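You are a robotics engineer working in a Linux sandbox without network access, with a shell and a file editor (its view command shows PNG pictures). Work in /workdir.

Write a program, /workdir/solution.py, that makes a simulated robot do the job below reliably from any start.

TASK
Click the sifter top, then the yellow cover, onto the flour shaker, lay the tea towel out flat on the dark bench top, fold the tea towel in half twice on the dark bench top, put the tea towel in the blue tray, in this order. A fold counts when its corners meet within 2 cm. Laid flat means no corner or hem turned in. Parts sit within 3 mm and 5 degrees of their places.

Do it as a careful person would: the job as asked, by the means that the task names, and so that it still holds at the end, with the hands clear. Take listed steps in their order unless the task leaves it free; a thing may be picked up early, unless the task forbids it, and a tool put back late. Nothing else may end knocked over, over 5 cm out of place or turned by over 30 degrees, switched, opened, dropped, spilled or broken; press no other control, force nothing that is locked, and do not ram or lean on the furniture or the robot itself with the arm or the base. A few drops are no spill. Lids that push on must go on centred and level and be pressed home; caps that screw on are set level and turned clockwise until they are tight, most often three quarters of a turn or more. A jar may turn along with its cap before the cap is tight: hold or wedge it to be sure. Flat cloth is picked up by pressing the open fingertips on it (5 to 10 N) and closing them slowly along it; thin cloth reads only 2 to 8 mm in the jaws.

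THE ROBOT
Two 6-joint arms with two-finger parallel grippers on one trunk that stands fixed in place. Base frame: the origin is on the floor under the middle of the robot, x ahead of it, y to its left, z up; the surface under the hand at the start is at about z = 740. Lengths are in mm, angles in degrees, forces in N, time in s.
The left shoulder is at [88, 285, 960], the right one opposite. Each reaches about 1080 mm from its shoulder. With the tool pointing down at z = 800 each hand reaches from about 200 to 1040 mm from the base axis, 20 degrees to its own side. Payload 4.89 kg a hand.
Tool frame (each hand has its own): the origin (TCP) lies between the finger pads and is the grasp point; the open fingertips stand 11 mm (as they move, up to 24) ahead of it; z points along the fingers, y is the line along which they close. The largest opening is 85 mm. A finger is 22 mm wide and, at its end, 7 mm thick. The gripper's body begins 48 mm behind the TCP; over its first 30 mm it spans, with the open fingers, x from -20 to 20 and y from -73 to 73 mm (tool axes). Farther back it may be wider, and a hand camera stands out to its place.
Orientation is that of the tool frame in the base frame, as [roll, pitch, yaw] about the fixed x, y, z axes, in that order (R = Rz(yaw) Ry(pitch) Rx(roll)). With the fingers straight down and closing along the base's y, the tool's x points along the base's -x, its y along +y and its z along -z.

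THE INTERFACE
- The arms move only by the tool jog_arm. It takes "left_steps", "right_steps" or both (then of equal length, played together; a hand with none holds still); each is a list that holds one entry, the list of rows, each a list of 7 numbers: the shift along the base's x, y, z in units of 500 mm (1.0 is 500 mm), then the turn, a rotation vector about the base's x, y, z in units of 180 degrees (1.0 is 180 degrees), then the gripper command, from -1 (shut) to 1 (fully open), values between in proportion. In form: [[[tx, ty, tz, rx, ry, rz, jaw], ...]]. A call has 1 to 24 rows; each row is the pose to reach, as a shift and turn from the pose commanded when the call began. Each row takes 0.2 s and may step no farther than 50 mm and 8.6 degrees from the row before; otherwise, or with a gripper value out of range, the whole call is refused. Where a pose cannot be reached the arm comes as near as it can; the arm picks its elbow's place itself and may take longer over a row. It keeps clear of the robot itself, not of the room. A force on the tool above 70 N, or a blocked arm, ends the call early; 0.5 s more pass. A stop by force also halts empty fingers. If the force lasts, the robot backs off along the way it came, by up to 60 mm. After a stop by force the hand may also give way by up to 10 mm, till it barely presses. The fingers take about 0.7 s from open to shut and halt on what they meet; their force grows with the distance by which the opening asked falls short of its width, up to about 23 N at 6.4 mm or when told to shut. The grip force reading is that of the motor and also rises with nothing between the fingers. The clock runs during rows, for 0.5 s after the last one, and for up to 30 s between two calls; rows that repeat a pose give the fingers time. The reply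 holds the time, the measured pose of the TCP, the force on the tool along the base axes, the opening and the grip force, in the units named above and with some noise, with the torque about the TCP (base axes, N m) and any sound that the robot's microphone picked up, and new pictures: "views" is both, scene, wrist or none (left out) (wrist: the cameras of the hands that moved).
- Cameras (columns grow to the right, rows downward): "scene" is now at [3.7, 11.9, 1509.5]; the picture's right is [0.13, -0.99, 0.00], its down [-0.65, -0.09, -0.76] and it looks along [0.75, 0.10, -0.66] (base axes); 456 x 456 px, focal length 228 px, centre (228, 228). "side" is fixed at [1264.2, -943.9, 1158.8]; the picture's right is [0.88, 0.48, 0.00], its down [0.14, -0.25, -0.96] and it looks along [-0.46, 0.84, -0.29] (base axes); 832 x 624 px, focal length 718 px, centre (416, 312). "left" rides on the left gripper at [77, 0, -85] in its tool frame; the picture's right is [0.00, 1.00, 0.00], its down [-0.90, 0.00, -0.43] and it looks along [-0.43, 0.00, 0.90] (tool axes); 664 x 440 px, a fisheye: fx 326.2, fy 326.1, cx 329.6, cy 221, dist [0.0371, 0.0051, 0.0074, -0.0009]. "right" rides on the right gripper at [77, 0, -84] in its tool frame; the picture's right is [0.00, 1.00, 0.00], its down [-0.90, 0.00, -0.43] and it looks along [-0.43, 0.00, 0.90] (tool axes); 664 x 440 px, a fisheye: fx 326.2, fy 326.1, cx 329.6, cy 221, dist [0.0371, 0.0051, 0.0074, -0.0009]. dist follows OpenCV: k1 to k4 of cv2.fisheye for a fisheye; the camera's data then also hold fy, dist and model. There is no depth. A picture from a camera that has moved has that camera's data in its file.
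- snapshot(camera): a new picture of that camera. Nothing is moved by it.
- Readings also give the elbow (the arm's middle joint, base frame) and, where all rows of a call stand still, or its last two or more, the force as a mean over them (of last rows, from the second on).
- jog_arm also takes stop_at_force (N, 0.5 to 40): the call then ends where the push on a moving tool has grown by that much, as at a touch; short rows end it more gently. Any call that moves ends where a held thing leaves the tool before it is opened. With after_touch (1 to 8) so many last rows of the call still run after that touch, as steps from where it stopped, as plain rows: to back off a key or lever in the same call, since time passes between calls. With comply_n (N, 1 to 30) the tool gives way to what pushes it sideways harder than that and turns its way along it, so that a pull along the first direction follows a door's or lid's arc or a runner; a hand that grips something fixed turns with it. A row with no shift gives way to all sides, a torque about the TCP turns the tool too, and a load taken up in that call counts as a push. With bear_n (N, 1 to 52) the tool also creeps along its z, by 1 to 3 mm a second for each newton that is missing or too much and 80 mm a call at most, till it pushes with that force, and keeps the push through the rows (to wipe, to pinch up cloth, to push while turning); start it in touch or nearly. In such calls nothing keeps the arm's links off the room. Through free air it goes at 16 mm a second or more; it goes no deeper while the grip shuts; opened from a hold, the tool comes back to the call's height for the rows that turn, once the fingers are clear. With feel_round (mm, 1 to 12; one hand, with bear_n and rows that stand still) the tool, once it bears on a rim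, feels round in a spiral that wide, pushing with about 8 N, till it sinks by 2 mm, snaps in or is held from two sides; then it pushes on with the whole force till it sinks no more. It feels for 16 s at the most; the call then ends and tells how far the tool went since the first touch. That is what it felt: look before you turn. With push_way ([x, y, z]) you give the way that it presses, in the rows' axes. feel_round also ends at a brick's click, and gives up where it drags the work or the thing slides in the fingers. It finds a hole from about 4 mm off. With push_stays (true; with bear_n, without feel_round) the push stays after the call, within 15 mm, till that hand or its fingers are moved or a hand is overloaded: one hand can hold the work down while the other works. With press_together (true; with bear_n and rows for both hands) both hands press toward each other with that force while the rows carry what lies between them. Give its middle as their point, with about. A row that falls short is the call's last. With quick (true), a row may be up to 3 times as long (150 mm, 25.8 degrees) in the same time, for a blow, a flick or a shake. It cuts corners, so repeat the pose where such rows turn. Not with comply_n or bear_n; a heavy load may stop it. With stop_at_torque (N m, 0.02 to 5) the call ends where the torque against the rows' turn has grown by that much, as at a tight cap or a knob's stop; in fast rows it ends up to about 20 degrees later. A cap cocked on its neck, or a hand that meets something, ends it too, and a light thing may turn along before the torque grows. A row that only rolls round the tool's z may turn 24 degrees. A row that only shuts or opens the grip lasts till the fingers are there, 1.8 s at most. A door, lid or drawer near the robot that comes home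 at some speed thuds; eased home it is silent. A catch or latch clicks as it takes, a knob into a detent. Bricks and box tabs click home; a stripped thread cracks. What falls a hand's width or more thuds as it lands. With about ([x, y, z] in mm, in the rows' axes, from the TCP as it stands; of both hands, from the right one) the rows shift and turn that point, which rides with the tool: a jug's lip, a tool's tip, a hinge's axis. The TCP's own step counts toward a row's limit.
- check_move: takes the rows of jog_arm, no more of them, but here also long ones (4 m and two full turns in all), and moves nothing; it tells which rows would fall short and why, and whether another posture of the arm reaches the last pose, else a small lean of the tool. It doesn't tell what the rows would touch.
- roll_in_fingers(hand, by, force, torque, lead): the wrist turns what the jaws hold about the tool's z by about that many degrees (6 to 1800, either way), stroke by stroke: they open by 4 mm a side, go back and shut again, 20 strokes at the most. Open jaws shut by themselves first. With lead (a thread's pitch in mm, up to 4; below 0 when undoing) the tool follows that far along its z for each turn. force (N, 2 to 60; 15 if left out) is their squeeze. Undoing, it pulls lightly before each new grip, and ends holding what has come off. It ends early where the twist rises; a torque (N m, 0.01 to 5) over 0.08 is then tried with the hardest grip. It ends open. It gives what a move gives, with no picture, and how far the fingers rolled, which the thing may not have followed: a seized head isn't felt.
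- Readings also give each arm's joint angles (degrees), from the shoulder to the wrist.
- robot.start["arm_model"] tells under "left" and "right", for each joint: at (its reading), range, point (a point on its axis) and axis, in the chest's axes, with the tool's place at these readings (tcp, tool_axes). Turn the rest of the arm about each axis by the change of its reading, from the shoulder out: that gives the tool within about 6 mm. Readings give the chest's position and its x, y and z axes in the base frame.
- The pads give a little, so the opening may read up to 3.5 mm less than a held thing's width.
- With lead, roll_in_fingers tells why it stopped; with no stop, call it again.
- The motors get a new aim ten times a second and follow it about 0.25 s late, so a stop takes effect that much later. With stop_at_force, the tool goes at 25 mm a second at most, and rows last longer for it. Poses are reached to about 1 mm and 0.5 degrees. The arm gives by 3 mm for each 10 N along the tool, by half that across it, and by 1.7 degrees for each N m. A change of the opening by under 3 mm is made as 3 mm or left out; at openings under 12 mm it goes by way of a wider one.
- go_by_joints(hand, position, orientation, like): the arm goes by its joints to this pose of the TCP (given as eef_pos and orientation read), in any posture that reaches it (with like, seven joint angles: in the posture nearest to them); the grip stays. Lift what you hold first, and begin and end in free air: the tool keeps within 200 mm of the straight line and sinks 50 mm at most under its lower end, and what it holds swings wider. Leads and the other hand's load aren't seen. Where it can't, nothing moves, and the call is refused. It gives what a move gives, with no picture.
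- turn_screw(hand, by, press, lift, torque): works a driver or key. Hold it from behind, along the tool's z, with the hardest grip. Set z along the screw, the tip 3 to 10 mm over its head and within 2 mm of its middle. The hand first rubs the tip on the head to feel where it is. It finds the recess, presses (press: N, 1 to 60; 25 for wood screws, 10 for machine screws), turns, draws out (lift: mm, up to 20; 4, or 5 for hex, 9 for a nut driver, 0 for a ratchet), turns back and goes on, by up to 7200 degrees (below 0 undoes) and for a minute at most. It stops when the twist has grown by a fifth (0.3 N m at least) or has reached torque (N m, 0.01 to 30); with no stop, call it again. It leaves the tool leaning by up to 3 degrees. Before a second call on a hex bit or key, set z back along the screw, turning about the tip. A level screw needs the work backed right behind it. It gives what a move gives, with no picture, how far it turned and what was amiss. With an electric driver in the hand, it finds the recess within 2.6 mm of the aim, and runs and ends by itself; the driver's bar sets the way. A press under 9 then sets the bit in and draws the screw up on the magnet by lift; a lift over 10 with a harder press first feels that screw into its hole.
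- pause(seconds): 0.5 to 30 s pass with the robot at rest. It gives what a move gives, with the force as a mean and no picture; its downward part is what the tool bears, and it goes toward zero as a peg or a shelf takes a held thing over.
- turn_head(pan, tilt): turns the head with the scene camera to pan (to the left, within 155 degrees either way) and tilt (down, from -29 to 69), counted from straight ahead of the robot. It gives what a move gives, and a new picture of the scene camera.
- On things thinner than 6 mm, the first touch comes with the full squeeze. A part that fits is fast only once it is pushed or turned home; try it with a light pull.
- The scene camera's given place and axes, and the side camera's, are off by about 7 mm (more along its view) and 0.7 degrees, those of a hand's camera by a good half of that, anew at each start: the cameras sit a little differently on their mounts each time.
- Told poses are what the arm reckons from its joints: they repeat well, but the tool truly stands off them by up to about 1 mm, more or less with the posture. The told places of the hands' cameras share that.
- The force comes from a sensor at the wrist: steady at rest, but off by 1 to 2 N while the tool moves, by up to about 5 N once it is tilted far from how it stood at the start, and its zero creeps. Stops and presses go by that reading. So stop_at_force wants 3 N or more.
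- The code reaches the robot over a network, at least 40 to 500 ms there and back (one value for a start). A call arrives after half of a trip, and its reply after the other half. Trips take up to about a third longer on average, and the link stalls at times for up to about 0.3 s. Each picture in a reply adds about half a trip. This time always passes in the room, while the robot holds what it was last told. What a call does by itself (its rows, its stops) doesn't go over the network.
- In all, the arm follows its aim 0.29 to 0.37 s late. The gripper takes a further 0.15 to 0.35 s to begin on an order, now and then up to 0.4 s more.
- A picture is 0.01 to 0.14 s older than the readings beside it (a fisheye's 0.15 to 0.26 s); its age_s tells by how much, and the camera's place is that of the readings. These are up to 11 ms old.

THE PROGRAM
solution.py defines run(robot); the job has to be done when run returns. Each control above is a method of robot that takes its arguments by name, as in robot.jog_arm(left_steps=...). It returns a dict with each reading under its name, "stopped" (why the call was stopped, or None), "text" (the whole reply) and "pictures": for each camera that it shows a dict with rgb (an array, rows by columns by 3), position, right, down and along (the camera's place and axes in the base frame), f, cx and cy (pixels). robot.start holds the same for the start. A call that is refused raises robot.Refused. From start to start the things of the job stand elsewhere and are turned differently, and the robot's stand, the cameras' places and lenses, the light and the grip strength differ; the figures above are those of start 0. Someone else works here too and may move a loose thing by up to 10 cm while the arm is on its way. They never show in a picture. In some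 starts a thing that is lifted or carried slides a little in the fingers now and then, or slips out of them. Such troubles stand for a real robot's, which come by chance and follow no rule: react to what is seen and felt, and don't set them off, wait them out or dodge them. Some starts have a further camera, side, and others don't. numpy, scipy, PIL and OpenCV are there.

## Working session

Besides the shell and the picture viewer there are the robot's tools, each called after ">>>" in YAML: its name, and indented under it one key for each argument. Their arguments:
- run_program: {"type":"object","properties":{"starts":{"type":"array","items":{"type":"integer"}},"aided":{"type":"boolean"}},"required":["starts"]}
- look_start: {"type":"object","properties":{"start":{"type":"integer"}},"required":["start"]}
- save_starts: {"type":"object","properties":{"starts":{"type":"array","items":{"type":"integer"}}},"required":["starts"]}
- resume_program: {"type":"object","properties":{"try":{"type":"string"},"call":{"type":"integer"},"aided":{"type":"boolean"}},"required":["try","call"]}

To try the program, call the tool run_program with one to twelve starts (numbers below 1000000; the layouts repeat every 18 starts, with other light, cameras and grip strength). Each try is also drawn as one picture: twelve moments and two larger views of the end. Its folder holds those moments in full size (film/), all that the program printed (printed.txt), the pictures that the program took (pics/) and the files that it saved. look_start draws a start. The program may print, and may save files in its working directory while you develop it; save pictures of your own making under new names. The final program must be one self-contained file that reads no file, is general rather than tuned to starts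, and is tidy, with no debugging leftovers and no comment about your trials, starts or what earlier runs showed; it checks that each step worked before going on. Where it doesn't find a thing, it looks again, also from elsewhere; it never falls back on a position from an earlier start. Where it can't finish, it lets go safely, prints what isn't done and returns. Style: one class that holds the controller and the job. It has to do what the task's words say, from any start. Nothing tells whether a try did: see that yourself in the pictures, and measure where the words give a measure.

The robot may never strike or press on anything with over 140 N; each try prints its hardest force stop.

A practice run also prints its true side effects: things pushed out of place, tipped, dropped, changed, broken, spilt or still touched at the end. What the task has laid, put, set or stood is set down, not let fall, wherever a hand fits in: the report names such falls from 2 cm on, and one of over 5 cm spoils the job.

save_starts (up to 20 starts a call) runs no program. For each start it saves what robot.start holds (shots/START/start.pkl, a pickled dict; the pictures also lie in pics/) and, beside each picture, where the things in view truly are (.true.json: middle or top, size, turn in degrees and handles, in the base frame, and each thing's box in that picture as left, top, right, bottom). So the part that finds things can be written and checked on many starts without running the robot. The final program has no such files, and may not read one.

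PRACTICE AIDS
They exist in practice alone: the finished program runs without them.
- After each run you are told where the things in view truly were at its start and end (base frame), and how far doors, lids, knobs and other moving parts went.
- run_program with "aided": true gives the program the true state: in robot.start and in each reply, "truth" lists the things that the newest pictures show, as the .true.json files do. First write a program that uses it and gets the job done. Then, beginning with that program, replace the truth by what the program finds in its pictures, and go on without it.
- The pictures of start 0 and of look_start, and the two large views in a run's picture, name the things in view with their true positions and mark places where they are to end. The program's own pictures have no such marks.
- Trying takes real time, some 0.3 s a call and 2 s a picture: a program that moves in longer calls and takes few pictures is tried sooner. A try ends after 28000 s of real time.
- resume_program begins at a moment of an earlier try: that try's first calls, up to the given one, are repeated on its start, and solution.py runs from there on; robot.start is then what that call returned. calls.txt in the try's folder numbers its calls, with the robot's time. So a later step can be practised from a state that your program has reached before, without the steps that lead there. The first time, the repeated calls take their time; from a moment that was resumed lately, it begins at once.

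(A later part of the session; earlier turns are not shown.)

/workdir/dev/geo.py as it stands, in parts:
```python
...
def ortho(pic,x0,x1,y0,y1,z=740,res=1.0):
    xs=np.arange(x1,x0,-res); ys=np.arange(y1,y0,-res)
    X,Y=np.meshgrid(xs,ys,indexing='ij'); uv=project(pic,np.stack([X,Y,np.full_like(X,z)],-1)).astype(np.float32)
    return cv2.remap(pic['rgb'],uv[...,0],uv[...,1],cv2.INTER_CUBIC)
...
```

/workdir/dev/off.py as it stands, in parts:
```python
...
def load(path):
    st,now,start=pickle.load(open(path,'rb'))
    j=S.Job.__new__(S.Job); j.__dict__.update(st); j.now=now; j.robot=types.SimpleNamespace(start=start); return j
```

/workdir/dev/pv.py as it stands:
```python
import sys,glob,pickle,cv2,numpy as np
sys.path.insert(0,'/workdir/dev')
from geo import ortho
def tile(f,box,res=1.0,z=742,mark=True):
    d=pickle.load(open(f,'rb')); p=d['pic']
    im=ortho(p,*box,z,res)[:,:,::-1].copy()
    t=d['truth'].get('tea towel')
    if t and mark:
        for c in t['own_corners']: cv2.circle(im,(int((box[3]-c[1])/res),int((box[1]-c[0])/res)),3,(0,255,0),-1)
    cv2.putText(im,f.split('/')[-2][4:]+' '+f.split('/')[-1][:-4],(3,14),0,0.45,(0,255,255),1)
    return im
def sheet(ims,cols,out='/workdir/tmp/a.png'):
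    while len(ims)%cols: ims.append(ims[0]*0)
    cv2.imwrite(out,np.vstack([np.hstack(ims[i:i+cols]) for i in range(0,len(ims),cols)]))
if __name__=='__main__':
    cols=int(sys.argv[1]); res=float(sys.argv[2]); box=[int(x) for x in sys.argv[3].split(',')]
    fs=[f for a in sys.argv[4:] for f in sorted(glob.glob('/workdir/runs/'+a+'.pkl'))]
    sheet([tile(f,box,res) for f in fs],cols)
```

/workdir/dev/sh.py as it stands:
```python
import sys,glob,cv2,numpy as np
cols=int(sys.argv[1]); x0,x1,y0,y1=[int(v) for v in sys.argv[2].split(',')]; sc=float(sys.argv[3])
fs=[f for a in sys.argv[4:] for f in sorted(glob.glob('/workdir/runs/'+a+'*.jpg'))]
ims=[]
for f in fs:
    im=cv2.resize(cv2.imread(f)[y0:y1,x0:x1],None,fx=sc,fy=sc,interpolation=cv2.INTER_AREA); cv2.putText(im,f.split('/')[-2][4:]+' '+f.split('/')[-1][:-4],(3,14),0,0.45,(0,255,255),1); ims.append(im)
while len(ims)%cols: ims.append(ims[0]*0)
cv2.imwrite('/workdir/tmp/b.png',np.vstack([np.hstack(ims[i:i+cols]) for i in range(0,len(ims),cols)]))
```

```bash
cd /workdir/dev; python3 nn.py 017
```

```text
0: L#65(.20) T#75:440 T#88:438 L#103(.58) hem2,-1 laid#118:404 L0#126(.97 [312,430,315,429] 3 h9 [311 426 311 426]) L1#141(.51 [155,441,158,434] 7 h10 g[7,8,426,433,434,441]) L#159(.29 [197,255,241,217] 66 h44 g[69,88,116,130,154,190]) T#169:472 L#184(.44) hem6,-1 laid#199:363 L#202(.81)
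2: L#59(.17) T#69:415 T#82:431 L#97(.55) hem7,-1 laid#112:404 L#120(.91 [318,394,304,420] 41 h29 [310 372 172 364]) hem7,1 laid#135:432 L#143(.97 [298,432,317,433] 45 h22 [278 425 260 369]) hem3,-1 laid#158:436 L#166(.99 [313,429,310,439] 42 h9 [313 427 262 379])
3: L#59(.19) T#69:417 T#82:447 L#97(.46) hem9,1 laid#112:109 L#115(.46) hem8,-1 laid#130:423 L#138(.93 [307,414,316,424] 26 h22 [298 332 291 410]) hem5,1 laid#153:438 L#161(.99 [312,436,316,438] 11 h7 [299 419 312 430]) hem4,-1 laid#176:436 L#184(1 [314,437,316,439] 13 h10 [298 416 313 436]) hem3,1 laid#199:439 L#207(1 [318,438,308,438] 19 h21 [298 420 263 428])
5: L#59(.20) T#69:451 L#84(.54) hem5,-1 laid#99:406 L#107(.97 [315,418,308,442] 11 h12 [283 385 312 431]) hem4,1 !the pinch caught no cloth#112 L#118(.84) hem4,-1 laid#133:438 L#141(.98 [317,400,326,506] 30 h11 [296 416 315 431]) hem5,-1 laid#156:440 L#164(.99 [322,414,309,479] 18 h12 [296 420 314 427]) hem2,-1 laid#179:440 L#187(.99 [319,409,314,489] 23 h12 [297 420 315 427]) !the pinch caught no cloth#192 L#197(.99 [320,416,311,474] 21 h12 [297 420 315 427])
6: L#72(.19) T#82:444 L#97(.54) hem3,-1 laid#112:433 L0#120(.98 [312,429,312,433] 7 h11 [308 429 306 427]) L1#135(.48 [156,439,154,436] 10 h19 g[12,17,425,428,431,434]) L2#153(.27 [222,179,214,168] 16 h27 g[7,9,12,20,24,33]) TRAY#169(.29 [203,205,218,155] 24 h39 g[19,22,41,46,62,82]) END t=398 r1513
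7: L#59(.20) T#69:400 T#82:419 T#95:413 L#110(.43) T#120:410 T#133:325 T#146:422 L#161(.69) hem4,-1 laid#176:436 L#184(.99 [315,433,315,439] 36 h12 [268 394 299 417])
8: L#59(.19) T#69:403 T#82:445 L#97(.54) hem9,-1 laid#112:426 L#120(.94 [306,427,306,429] 30 h21 [300 349 275 418]) hem5,1 laid#135:435 L#143(.98 [309,433,313,437] 6 h6 [314 429 313 429]) hem2,-1 !stopped in row 1 (left hand): the held thing l#148 L#153(.96 [303,431,312,440] 18 h27 [265 422 299 432]) hem2,1 laid#168:437 L#176(.97 [328,450,271,414] 16 h20 [315 432 256 415]) hem3,-1 laid#191:435 L#199(1 [313,433,315,437] 4 h9 [310 429 314 437])
9: L#59(.18) T#69:407 T#82:432 L#97(.53) hem4,-1 !the pinch caught no cloth#102 L#108(.50) hem4,-1 laid#123:349 L#126(.76) hem8,1 laid#141:437 L#149(.98 [320,434,305,438] 7 h16 [308 434 260 409]) hem2,-1 laid#164:440 L#172(1 [318,434,311,444] 6 h11 [314 432 297 418])
10: L#59(.18) T#69:378 T#82:392 T#95:368 L#110(.53) hem14,1 laid#125:208 L#128(.51) T#138:394 T#151:427 !the pinch caught no cloth#156 L#162(.48)
11: L#49(.19) !stopped in row 3 (left hand): the held thing l#53 L#58(.20) T#68:387 T#81:358 T#94:469 L#109(.37) T#119:494 L#134(.58) hem3,-1 laid#149:442 L0#157(.98 [315,430,313,437] 5 h11 [311 429 314 432]) L1#172(.50 [157,439,157,433] 10 h16 g[1,5,433,434,436,437]) L2#190(.27 [220,173,221,156] 16 h20 g[9,17,17,17,20,23]) TRAY#206(.24 [191,161,216,159] 14 h35 g[5,9,13,19,20,24]) END t=462 r1994
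12: L#59(.17) T#69:407 T#82:421 T#95:451 !the pinch caught no cloth#100 L#106(.46) hem13,1 !stopped in row 1 (left hand): the held thing l#111 L#116(.47) hem12,1 laid#131:395 L#134(.64) hem8,-1 laid#149:388 L#152(.87) hem4,1 laid#167:391 L#170(.83) hem6,-1 laid#185:390 L#188(.87)
13: L#59(.18) T#69:453 L#84(.54) hem6,-1 laid#99:431 L#107(.64) hem3,1 laid#122:433 L#130(.95 [316,437,315,410] 15 h19 [310 374 293 415]) hem3,1 laid#145:424 L#153(.98 [322,435,309,436] 17 h20 [314 370 290 416]) hem5,-1 !stopped in row 1 (left hand): the held thing l#158 L#163(.95 [315,431,297,440] 22 h20 [293 372 280 413]) hem5,-1 laid#178:440 L#186(1 [324,428,305,459] 18 h11 [301 434 297 417])
```

```bash
cd /workdir/dev; python3 pv.py 4 1.25 560,1020,-130,480 '017_start3/138*' '017_start3/153*' '017_start3/161*' '017_start3/176*' '017_start3/184*' '017_start3/199*' '017_start3/207*' '017_start5/107*' '017_start5/141*' '017_start5/156*' '017_start5/164*' '017_start9/172*'
```

```text
(no output)
```

View /workdir/tmp/a.png

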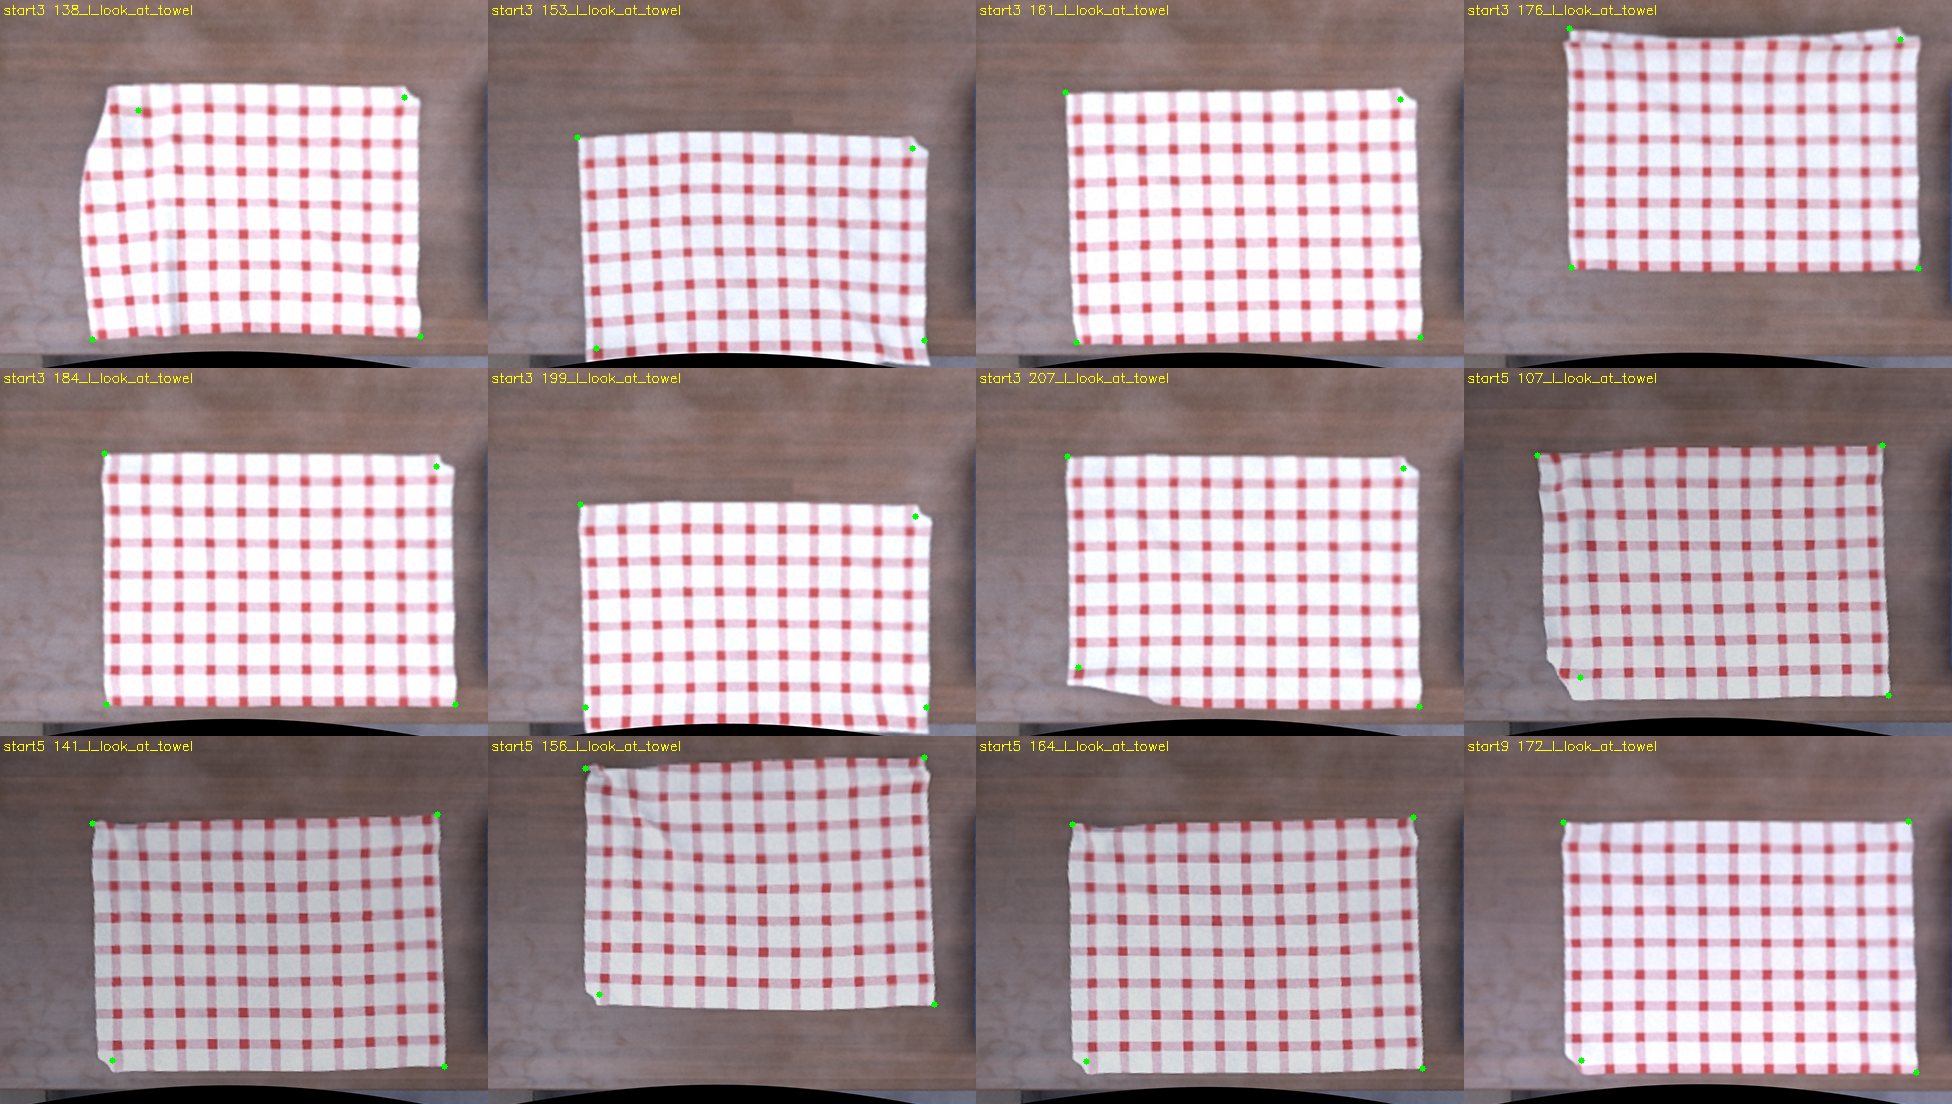

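```bash
cd /workdir/dev; cat > cz.py <<'E'
import sys,glob,pickle,cv2,numpy as np
sys.path.insert(0,'/workdir/dev')
from geo import ortho
from pv import sheet
ims=[]
for a in sys.argv[1:]:
    f=sorted(glob.glob('/workdir/runs/'+a+'.pkl'))[0]; d=pickle.load(open(f,'rb')); C=np.array(d['truth']['tea towel']['own_corners'])
    C=C[np.argsort(np.arctan2(*(C-C.mean(0))[:,1::-1].T))]
    for c in C:
        box=(c[0]-50,c[0]+50,c[1]-50,c[1]+50); im=ortho(d['pic'],*box,742,0.5)[:200,:200,::-1].copy()
        cv2.circle(im,(100,100),2,(0,255,0),-1); cv2.putText(im,f.split('/')[-2][9:]+' '+f.split('/')[-1][:3]+' z%d'%(c[2]-740),(3,14),0,0.45,(0,255,255),1); ims.append(im)
sheet(ims,8)
E
python3 cz.py '017_start3/161*' '017_start3/184*' '017_start5/164*' '017_start9/172*' '017_start13/186*' '017_start8/199*' '017_start6/120*' '017_start11/157*'; python3 - <<'E'
import pickle,glob
d=pickle.load(open(glob.glob('/workdir/runs/017_start3/161*')[0],'rb')); print(d['truth']['tea towel'])
E
```

```text
{'name': 'tea towel', 'centre': [751.0, 146.0, 741.0], 'corners': [[598.0, -76.0, 741.0], [896.0, -67.0, 741.0], [904.0, 368.0, 741.0], [592.0, 354.0, 741.0]], 'top_z': 747.0, 'own_corners': [[598.0, -76.0, 741.0], [896.0, -51.0, 741.0], [904.0, 368.0, 741.0], [592.0, 354.0, 741.0]], 'lies_open': 0.99}
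```

View /workdir/tmp/a.png

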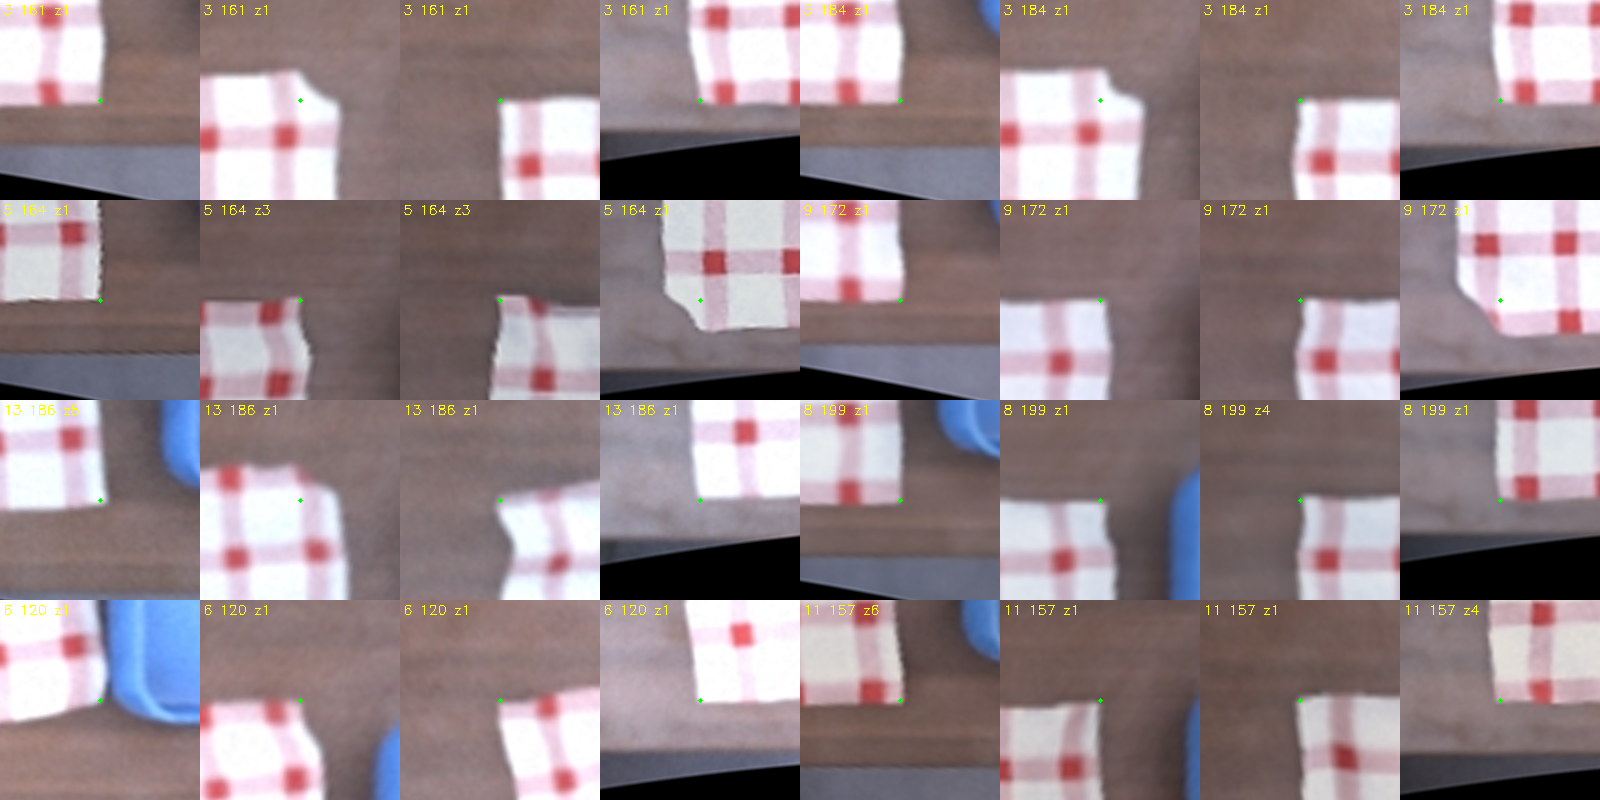

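```bash
cd /workdir/dev; sed -i 's/for c in t\[.own_corners.\]: cv2.circle(im,(int((box\[3\]-c\[1\])\/res),int((box\[1\]-c\[0\])\/res)),3,(0,255,0),-1)/for k,c in enumerate(t["own_corners"]): cv2.circle(im,(int((box[3]-c[1])\/res),int((box[1]-c[0])\/res)),2,(0,200,0) if k%2==0 else (255,0,0),-1)/' pv.py; python3 pv.py 4 1.4 560,1020,-130,570 '017_start3/082*' '017_start3/097*' '017_start3/115*' '017_start3/130*' '017_start5/069*' '017_start5/084*' '017_start5/099*' '017_start9/097*' '017_start9/126*' '017_start9/141*' '017_start9/149*' '017_start9/164*' '017_start13/084*' '017_start13/107*' '017_start13/130*' '017_start13/153*'
```

```text
(no output)
```

View /workdir/tmp/a.png

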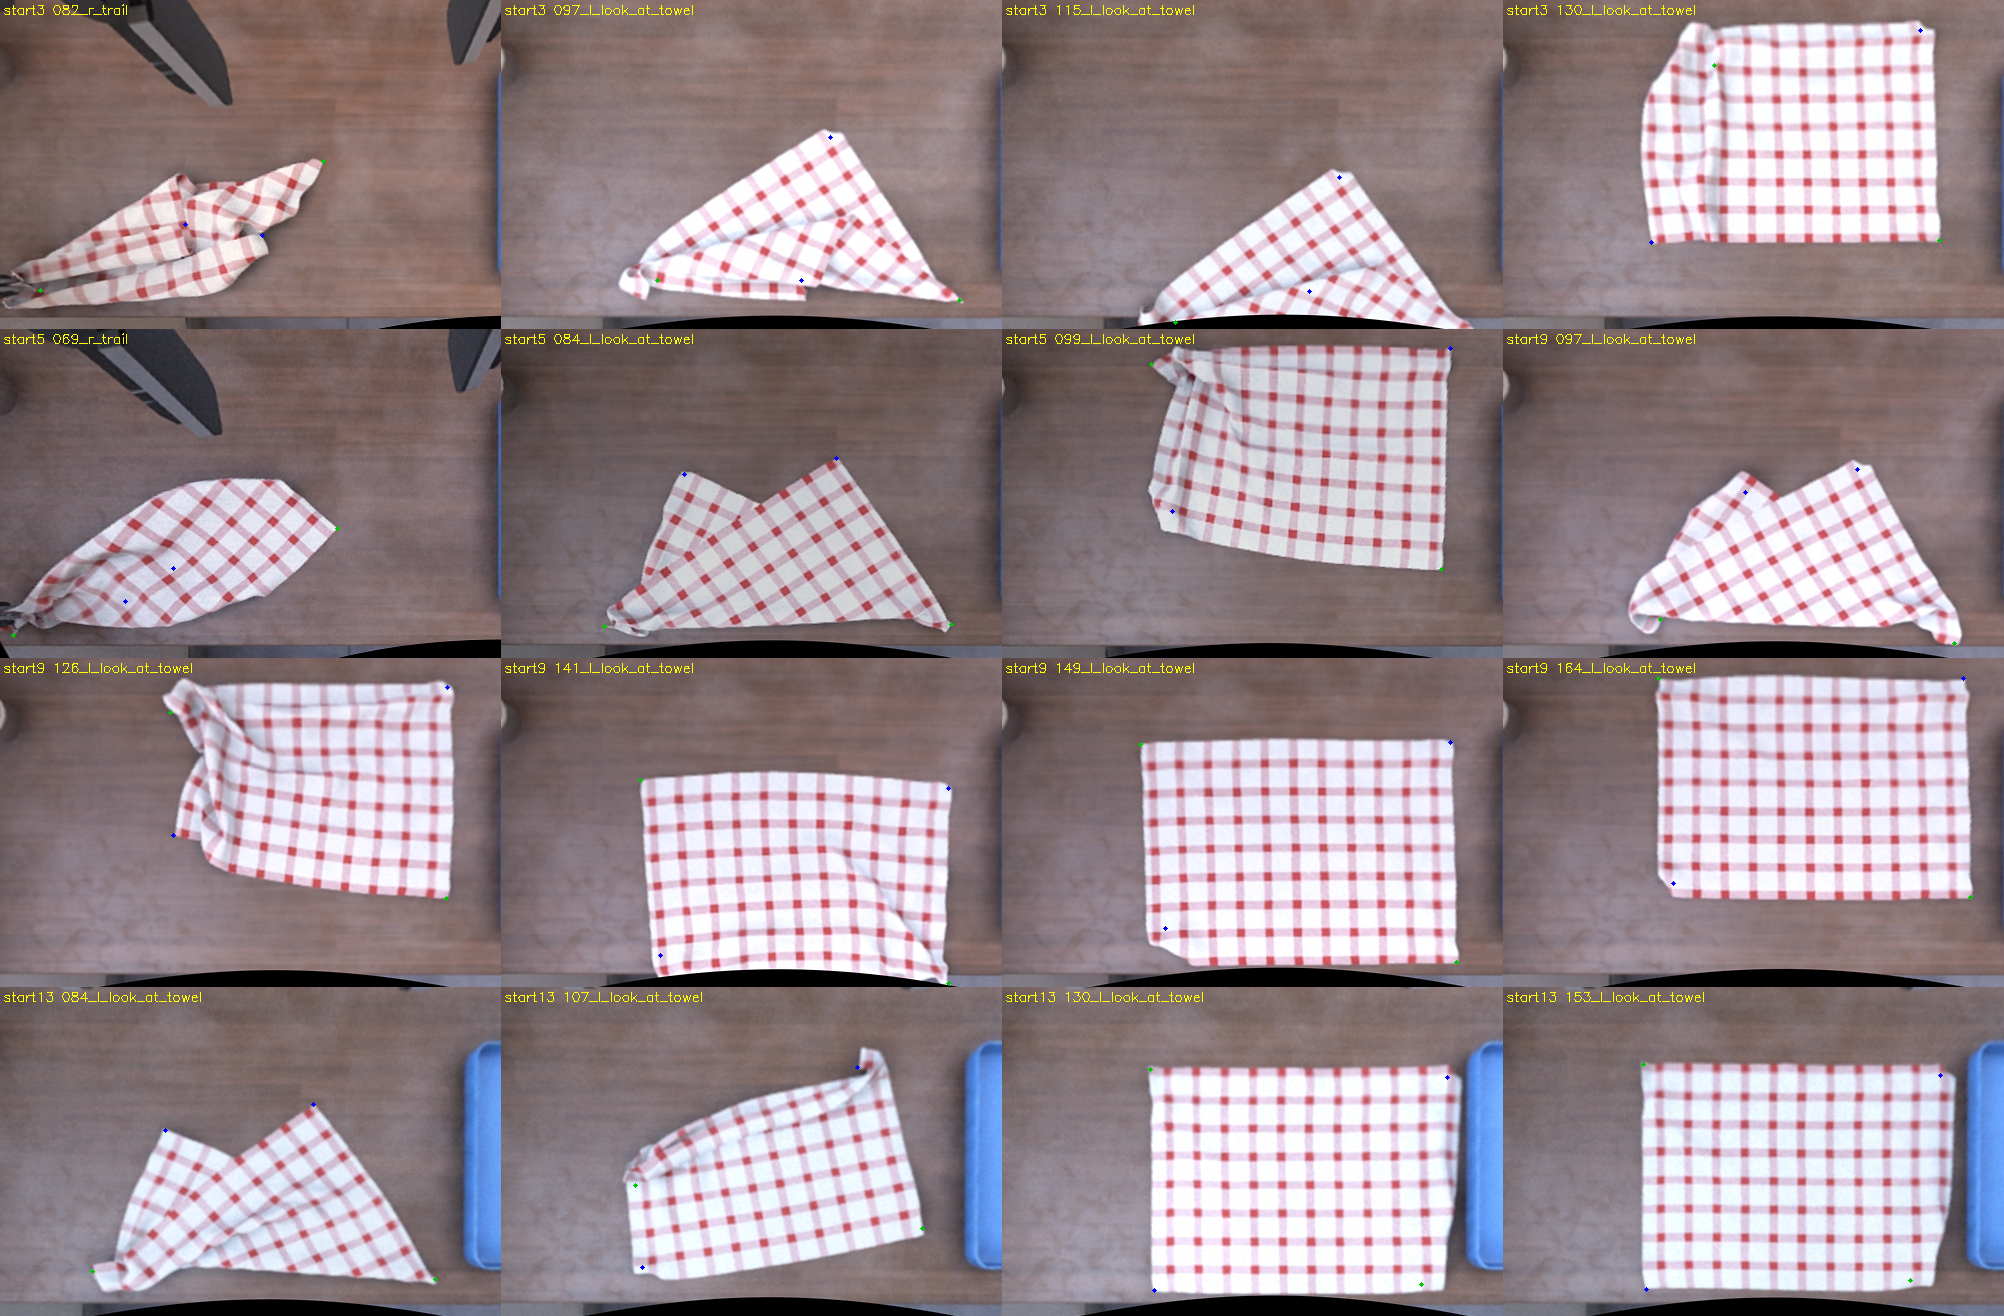

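```bash
cd /workdir/dev; ls ../runs/017_start3/*.jpg ../runs/017_start5/*.jpg | xargs -n1 basename | tr '\n' ' '; python3 sh.py 3 180,620,130,480 1.5 '017_start3/s14?_hang' '017_start3/s19?_hang' '017_start3/s17?_hang' '017_start5/s14?_hang' '017_start5/s15?_hang' '017_start5/s17?_hang' '017_start9/s15?_hang'
```

```text
s090_hang.jpg s092_down.jpg s105_hang.jpg s107_down.jpg s123_hang.jpg s125_away.jpg s146_hang.jpg s148_down.jpg s169_hang.jpg s171_away.jpg s192_hang.jpg s194_down.jpg s077_hang.jpg s079_down.jpg s092_hang.jpg s094_away.jpg s126_hang.jpg s128_away.jpg s149_hang.jpg s151_away.jpg s172_hang.jpg s174_away.jpg 
```

View /workdir/tmp/b.png

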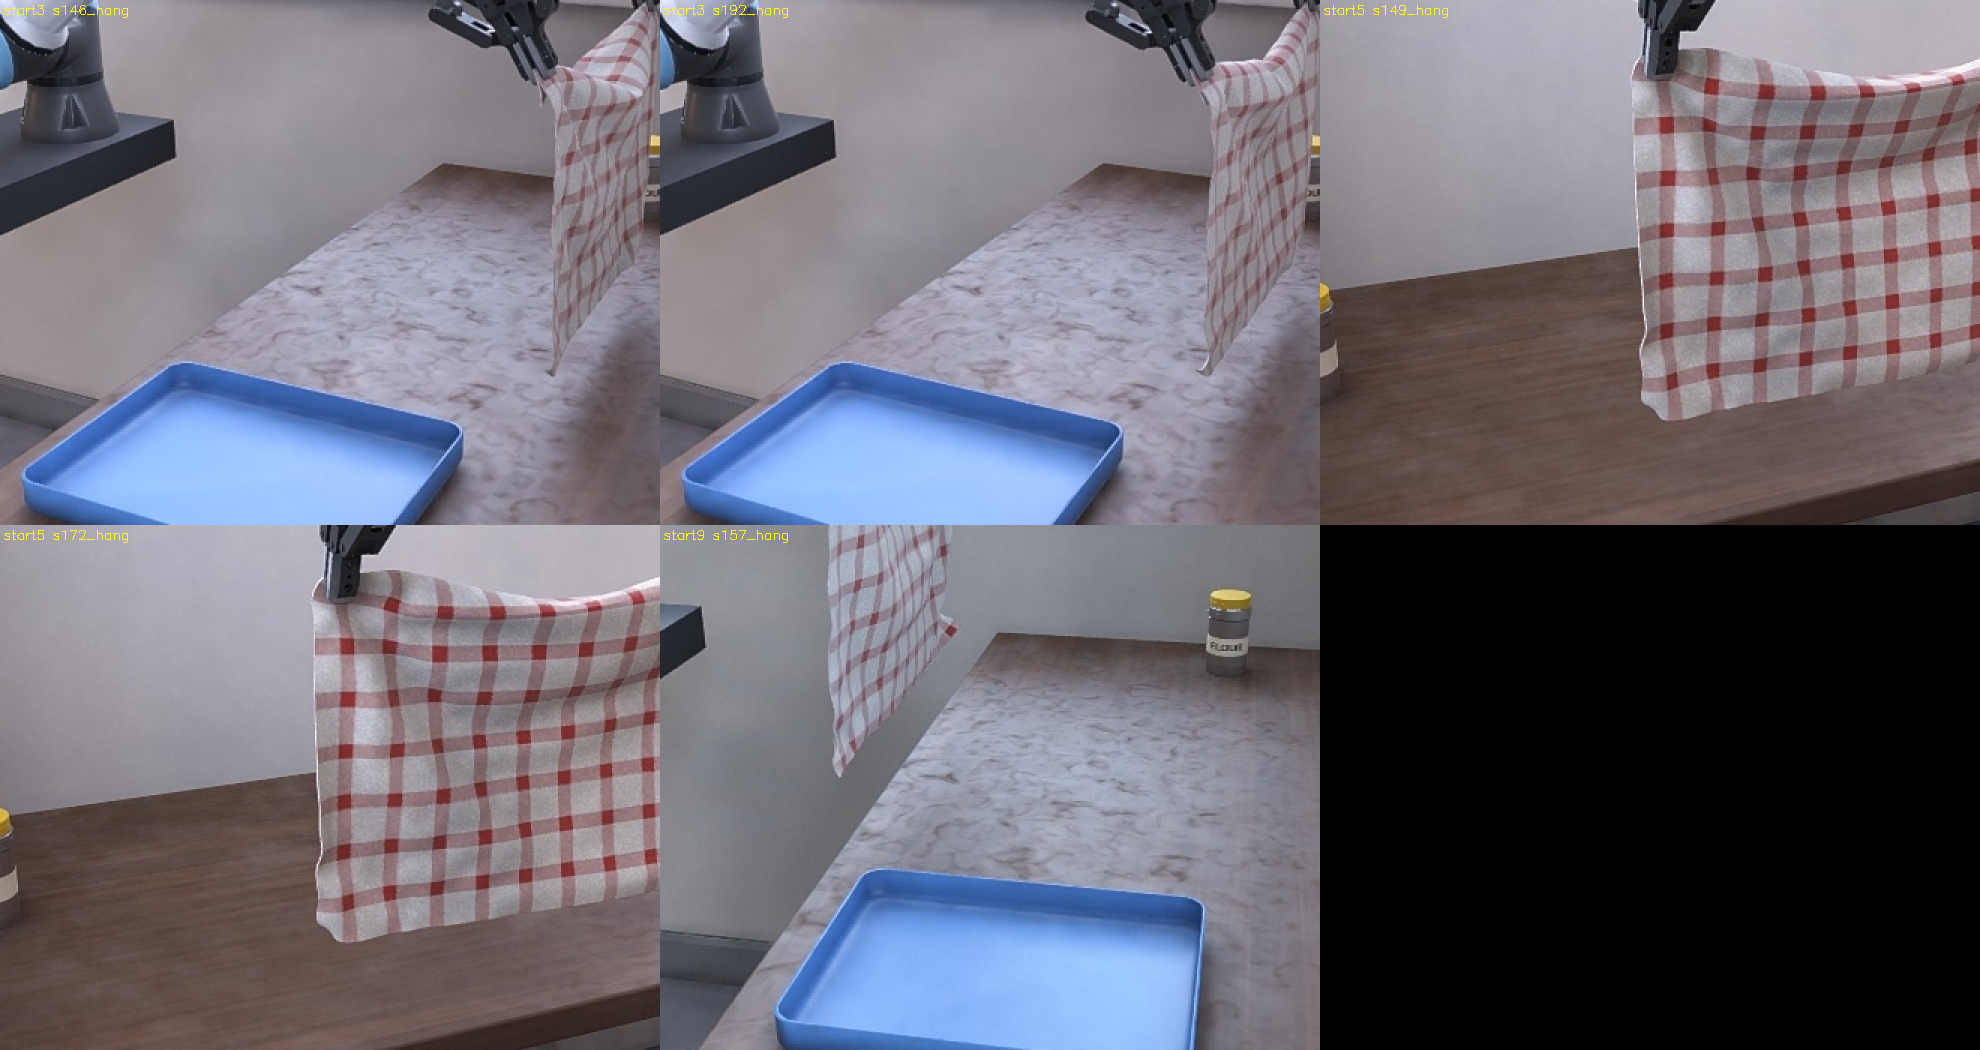

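```bash
cd /workdir/dev; python3 - <<'E'
import cv2,numpy as np
R='/workdir/runs/017_'
L=[('start3/s146_hang',548,372),('start3/s192_hang',545,372),('start5/s149_hang',400,400),('start5/s172_hang',400,398),('start9/s157_hang',368,198),('start5/s126_hang',400,400)]
ims=[cv2.resize(cv2.imread(R+f+'.jpg')[y-30:y+20,x-25:x+25],None,fx=6,fy=6,interpolation=cv2.INTER_CUBIC) for f,x,y in L]
cv2.imwrite('/workdir/tmp/b.png',np.hstack(ims))
E
```

```text
(no output)
```

View /workdir/tmp/b.png

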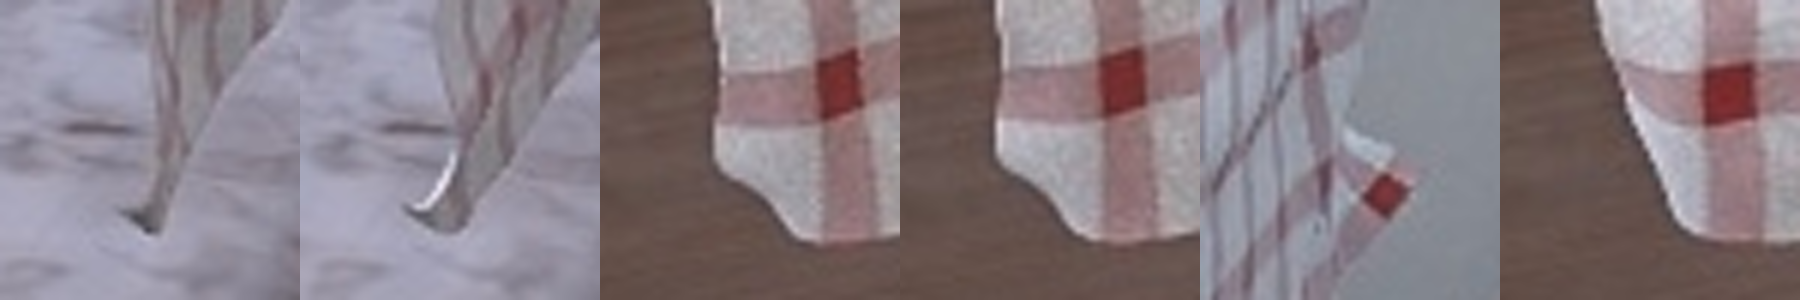

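```bash
cd /workdir/dev; python3 pv.py 4 1.2 560,1000,-330,440 '017_start0/141*' '017_start0/159*' '017_start6/135*' '017_start6/153*' '017_start6/169*' '017_start11/172*' '017_start11/190*' '017_start11/206*'; python3 - <<'E'
import cv2; a=cv2.imread('/workdir/tmp/a.png'); cv2.imwrite('/workdir/tmp/a.png',cv2.resize(a,None,fx=0.78,fy=0.78,interpolation=cv2.INTER_AREA))
E
ls ../runs/017_start{0,6,11}/*.jpg | cut -d/ -f3,4 | tr '\n' ' '
```

```text
017_start0/s096_hang.jpg 017_start0/s098_down.jpg 017_start0/s111_hang.jpg 017_start0/s113_away.jpg 017_start0/s134_hang.jpg 017_start0/s136_down.jpg 017_start0/s149_lift.jpg 017_start0/s152_hang.jpg 017_start0/s154_down.jpg 017_start0/s177_hang.jpg 017_start0/s179_down.jpg 017_start0/s192_hang.jpg 017_start0/s194_away.jpg 017_start11/s102_hang.jpg 017_start11/s104_down.jpg 017_start11/s127_hang.jpg 017_start11/s129_down.jpg 017_start11/s142_hang.jpg 017_start11/s144_away.jpg 017_start11/s165_hang.jpg 017_start11/s167_down.jpg 017_start11/s180_lift.jpg 017_start11/s183_hang.jpg 017_start11/s185_down.jpg 017_start11/s200_carry.jpg 017_start11/s202_down.jpg 017_start6/s090_hang.jpg 017_start6/s092_down.jpg 017_start6/s105_hang.jpg 017_start6/s107_away.jpg 017_start6/s128_hang.jpg 017_start6/s130_down.jpg 017_start6/s143_lift.jpg 017_start6/s146_hang.jpg 017_start6/s148_down.jpg 017_start6/s163_carry.jpg 017_start6/s165_down.jpg 
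```

View /workdir/tmp/a.png

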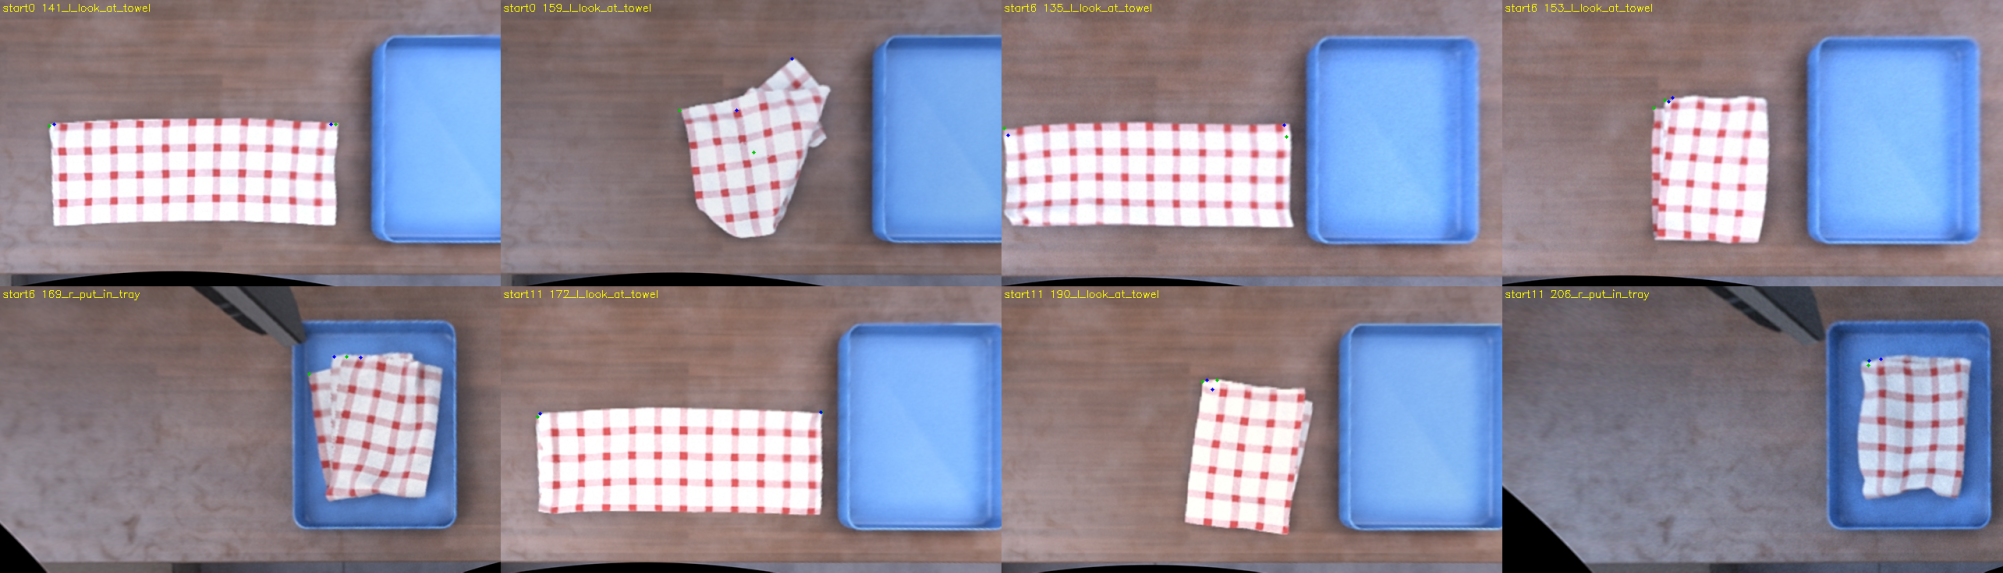

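```bash
cd /workdir/dev; python3 sh.py 5 150,680,60,500 0.75 '017_start0/s149' '017_start0/s152' '017_start0/s154' '017_start6/s128' '017_start6/s130' '017_start6/s143' '017_start6/s146' '017_start6/s148' '017_start6/s163' '017_start6/s165' '017_start11/s180' '017_start11/s183' '017_start11/s185' '017_start11/s200' '017_start11/s202'; grep -h pinch ../runs/017_start{0,6,11}/notes.txt | tr '\n' ';'
```

```text
pinch #70 t114 [44,23] ;pinch #83 t149 [23,23] ;pinch #93 t173 [32,3] ;pinch #108 t213 [37,23] [23,24] ;pinch #131 t262 [23,22] [23,23] ;pinch #147 t294 [21,18] ;pinch #164 t326 [23,23] ;pinch #174 t355 [23,23] ;pinch #189 t393 [23,23] [23,23] ;pinch #77 t156 [37,6] ;pinch #87 t195 [16,40] ;pinch #102 t233 [19,40] [28,40] ;pinch #125 t294 [25,40] [19,39] ;pinch #141 t335 [28,40] ;pinch #160 t378 [37,40] ;pinch #63 t112 [27,40] ;pinch #76 t147 [27,40] ;pinch #89 t179 [17,40] ;pinch #99 t212 [23,41] ;pinch #114 t245 [17,41] ;pinch #124 t276 [17,41] ;pinch #139 t311 [27,41] [31,11] ;pinch #162 t364 [23,41] [21,38] ;pinch #178 t402 [23,41] ;pinch #197 t444 [31,41] ;
```

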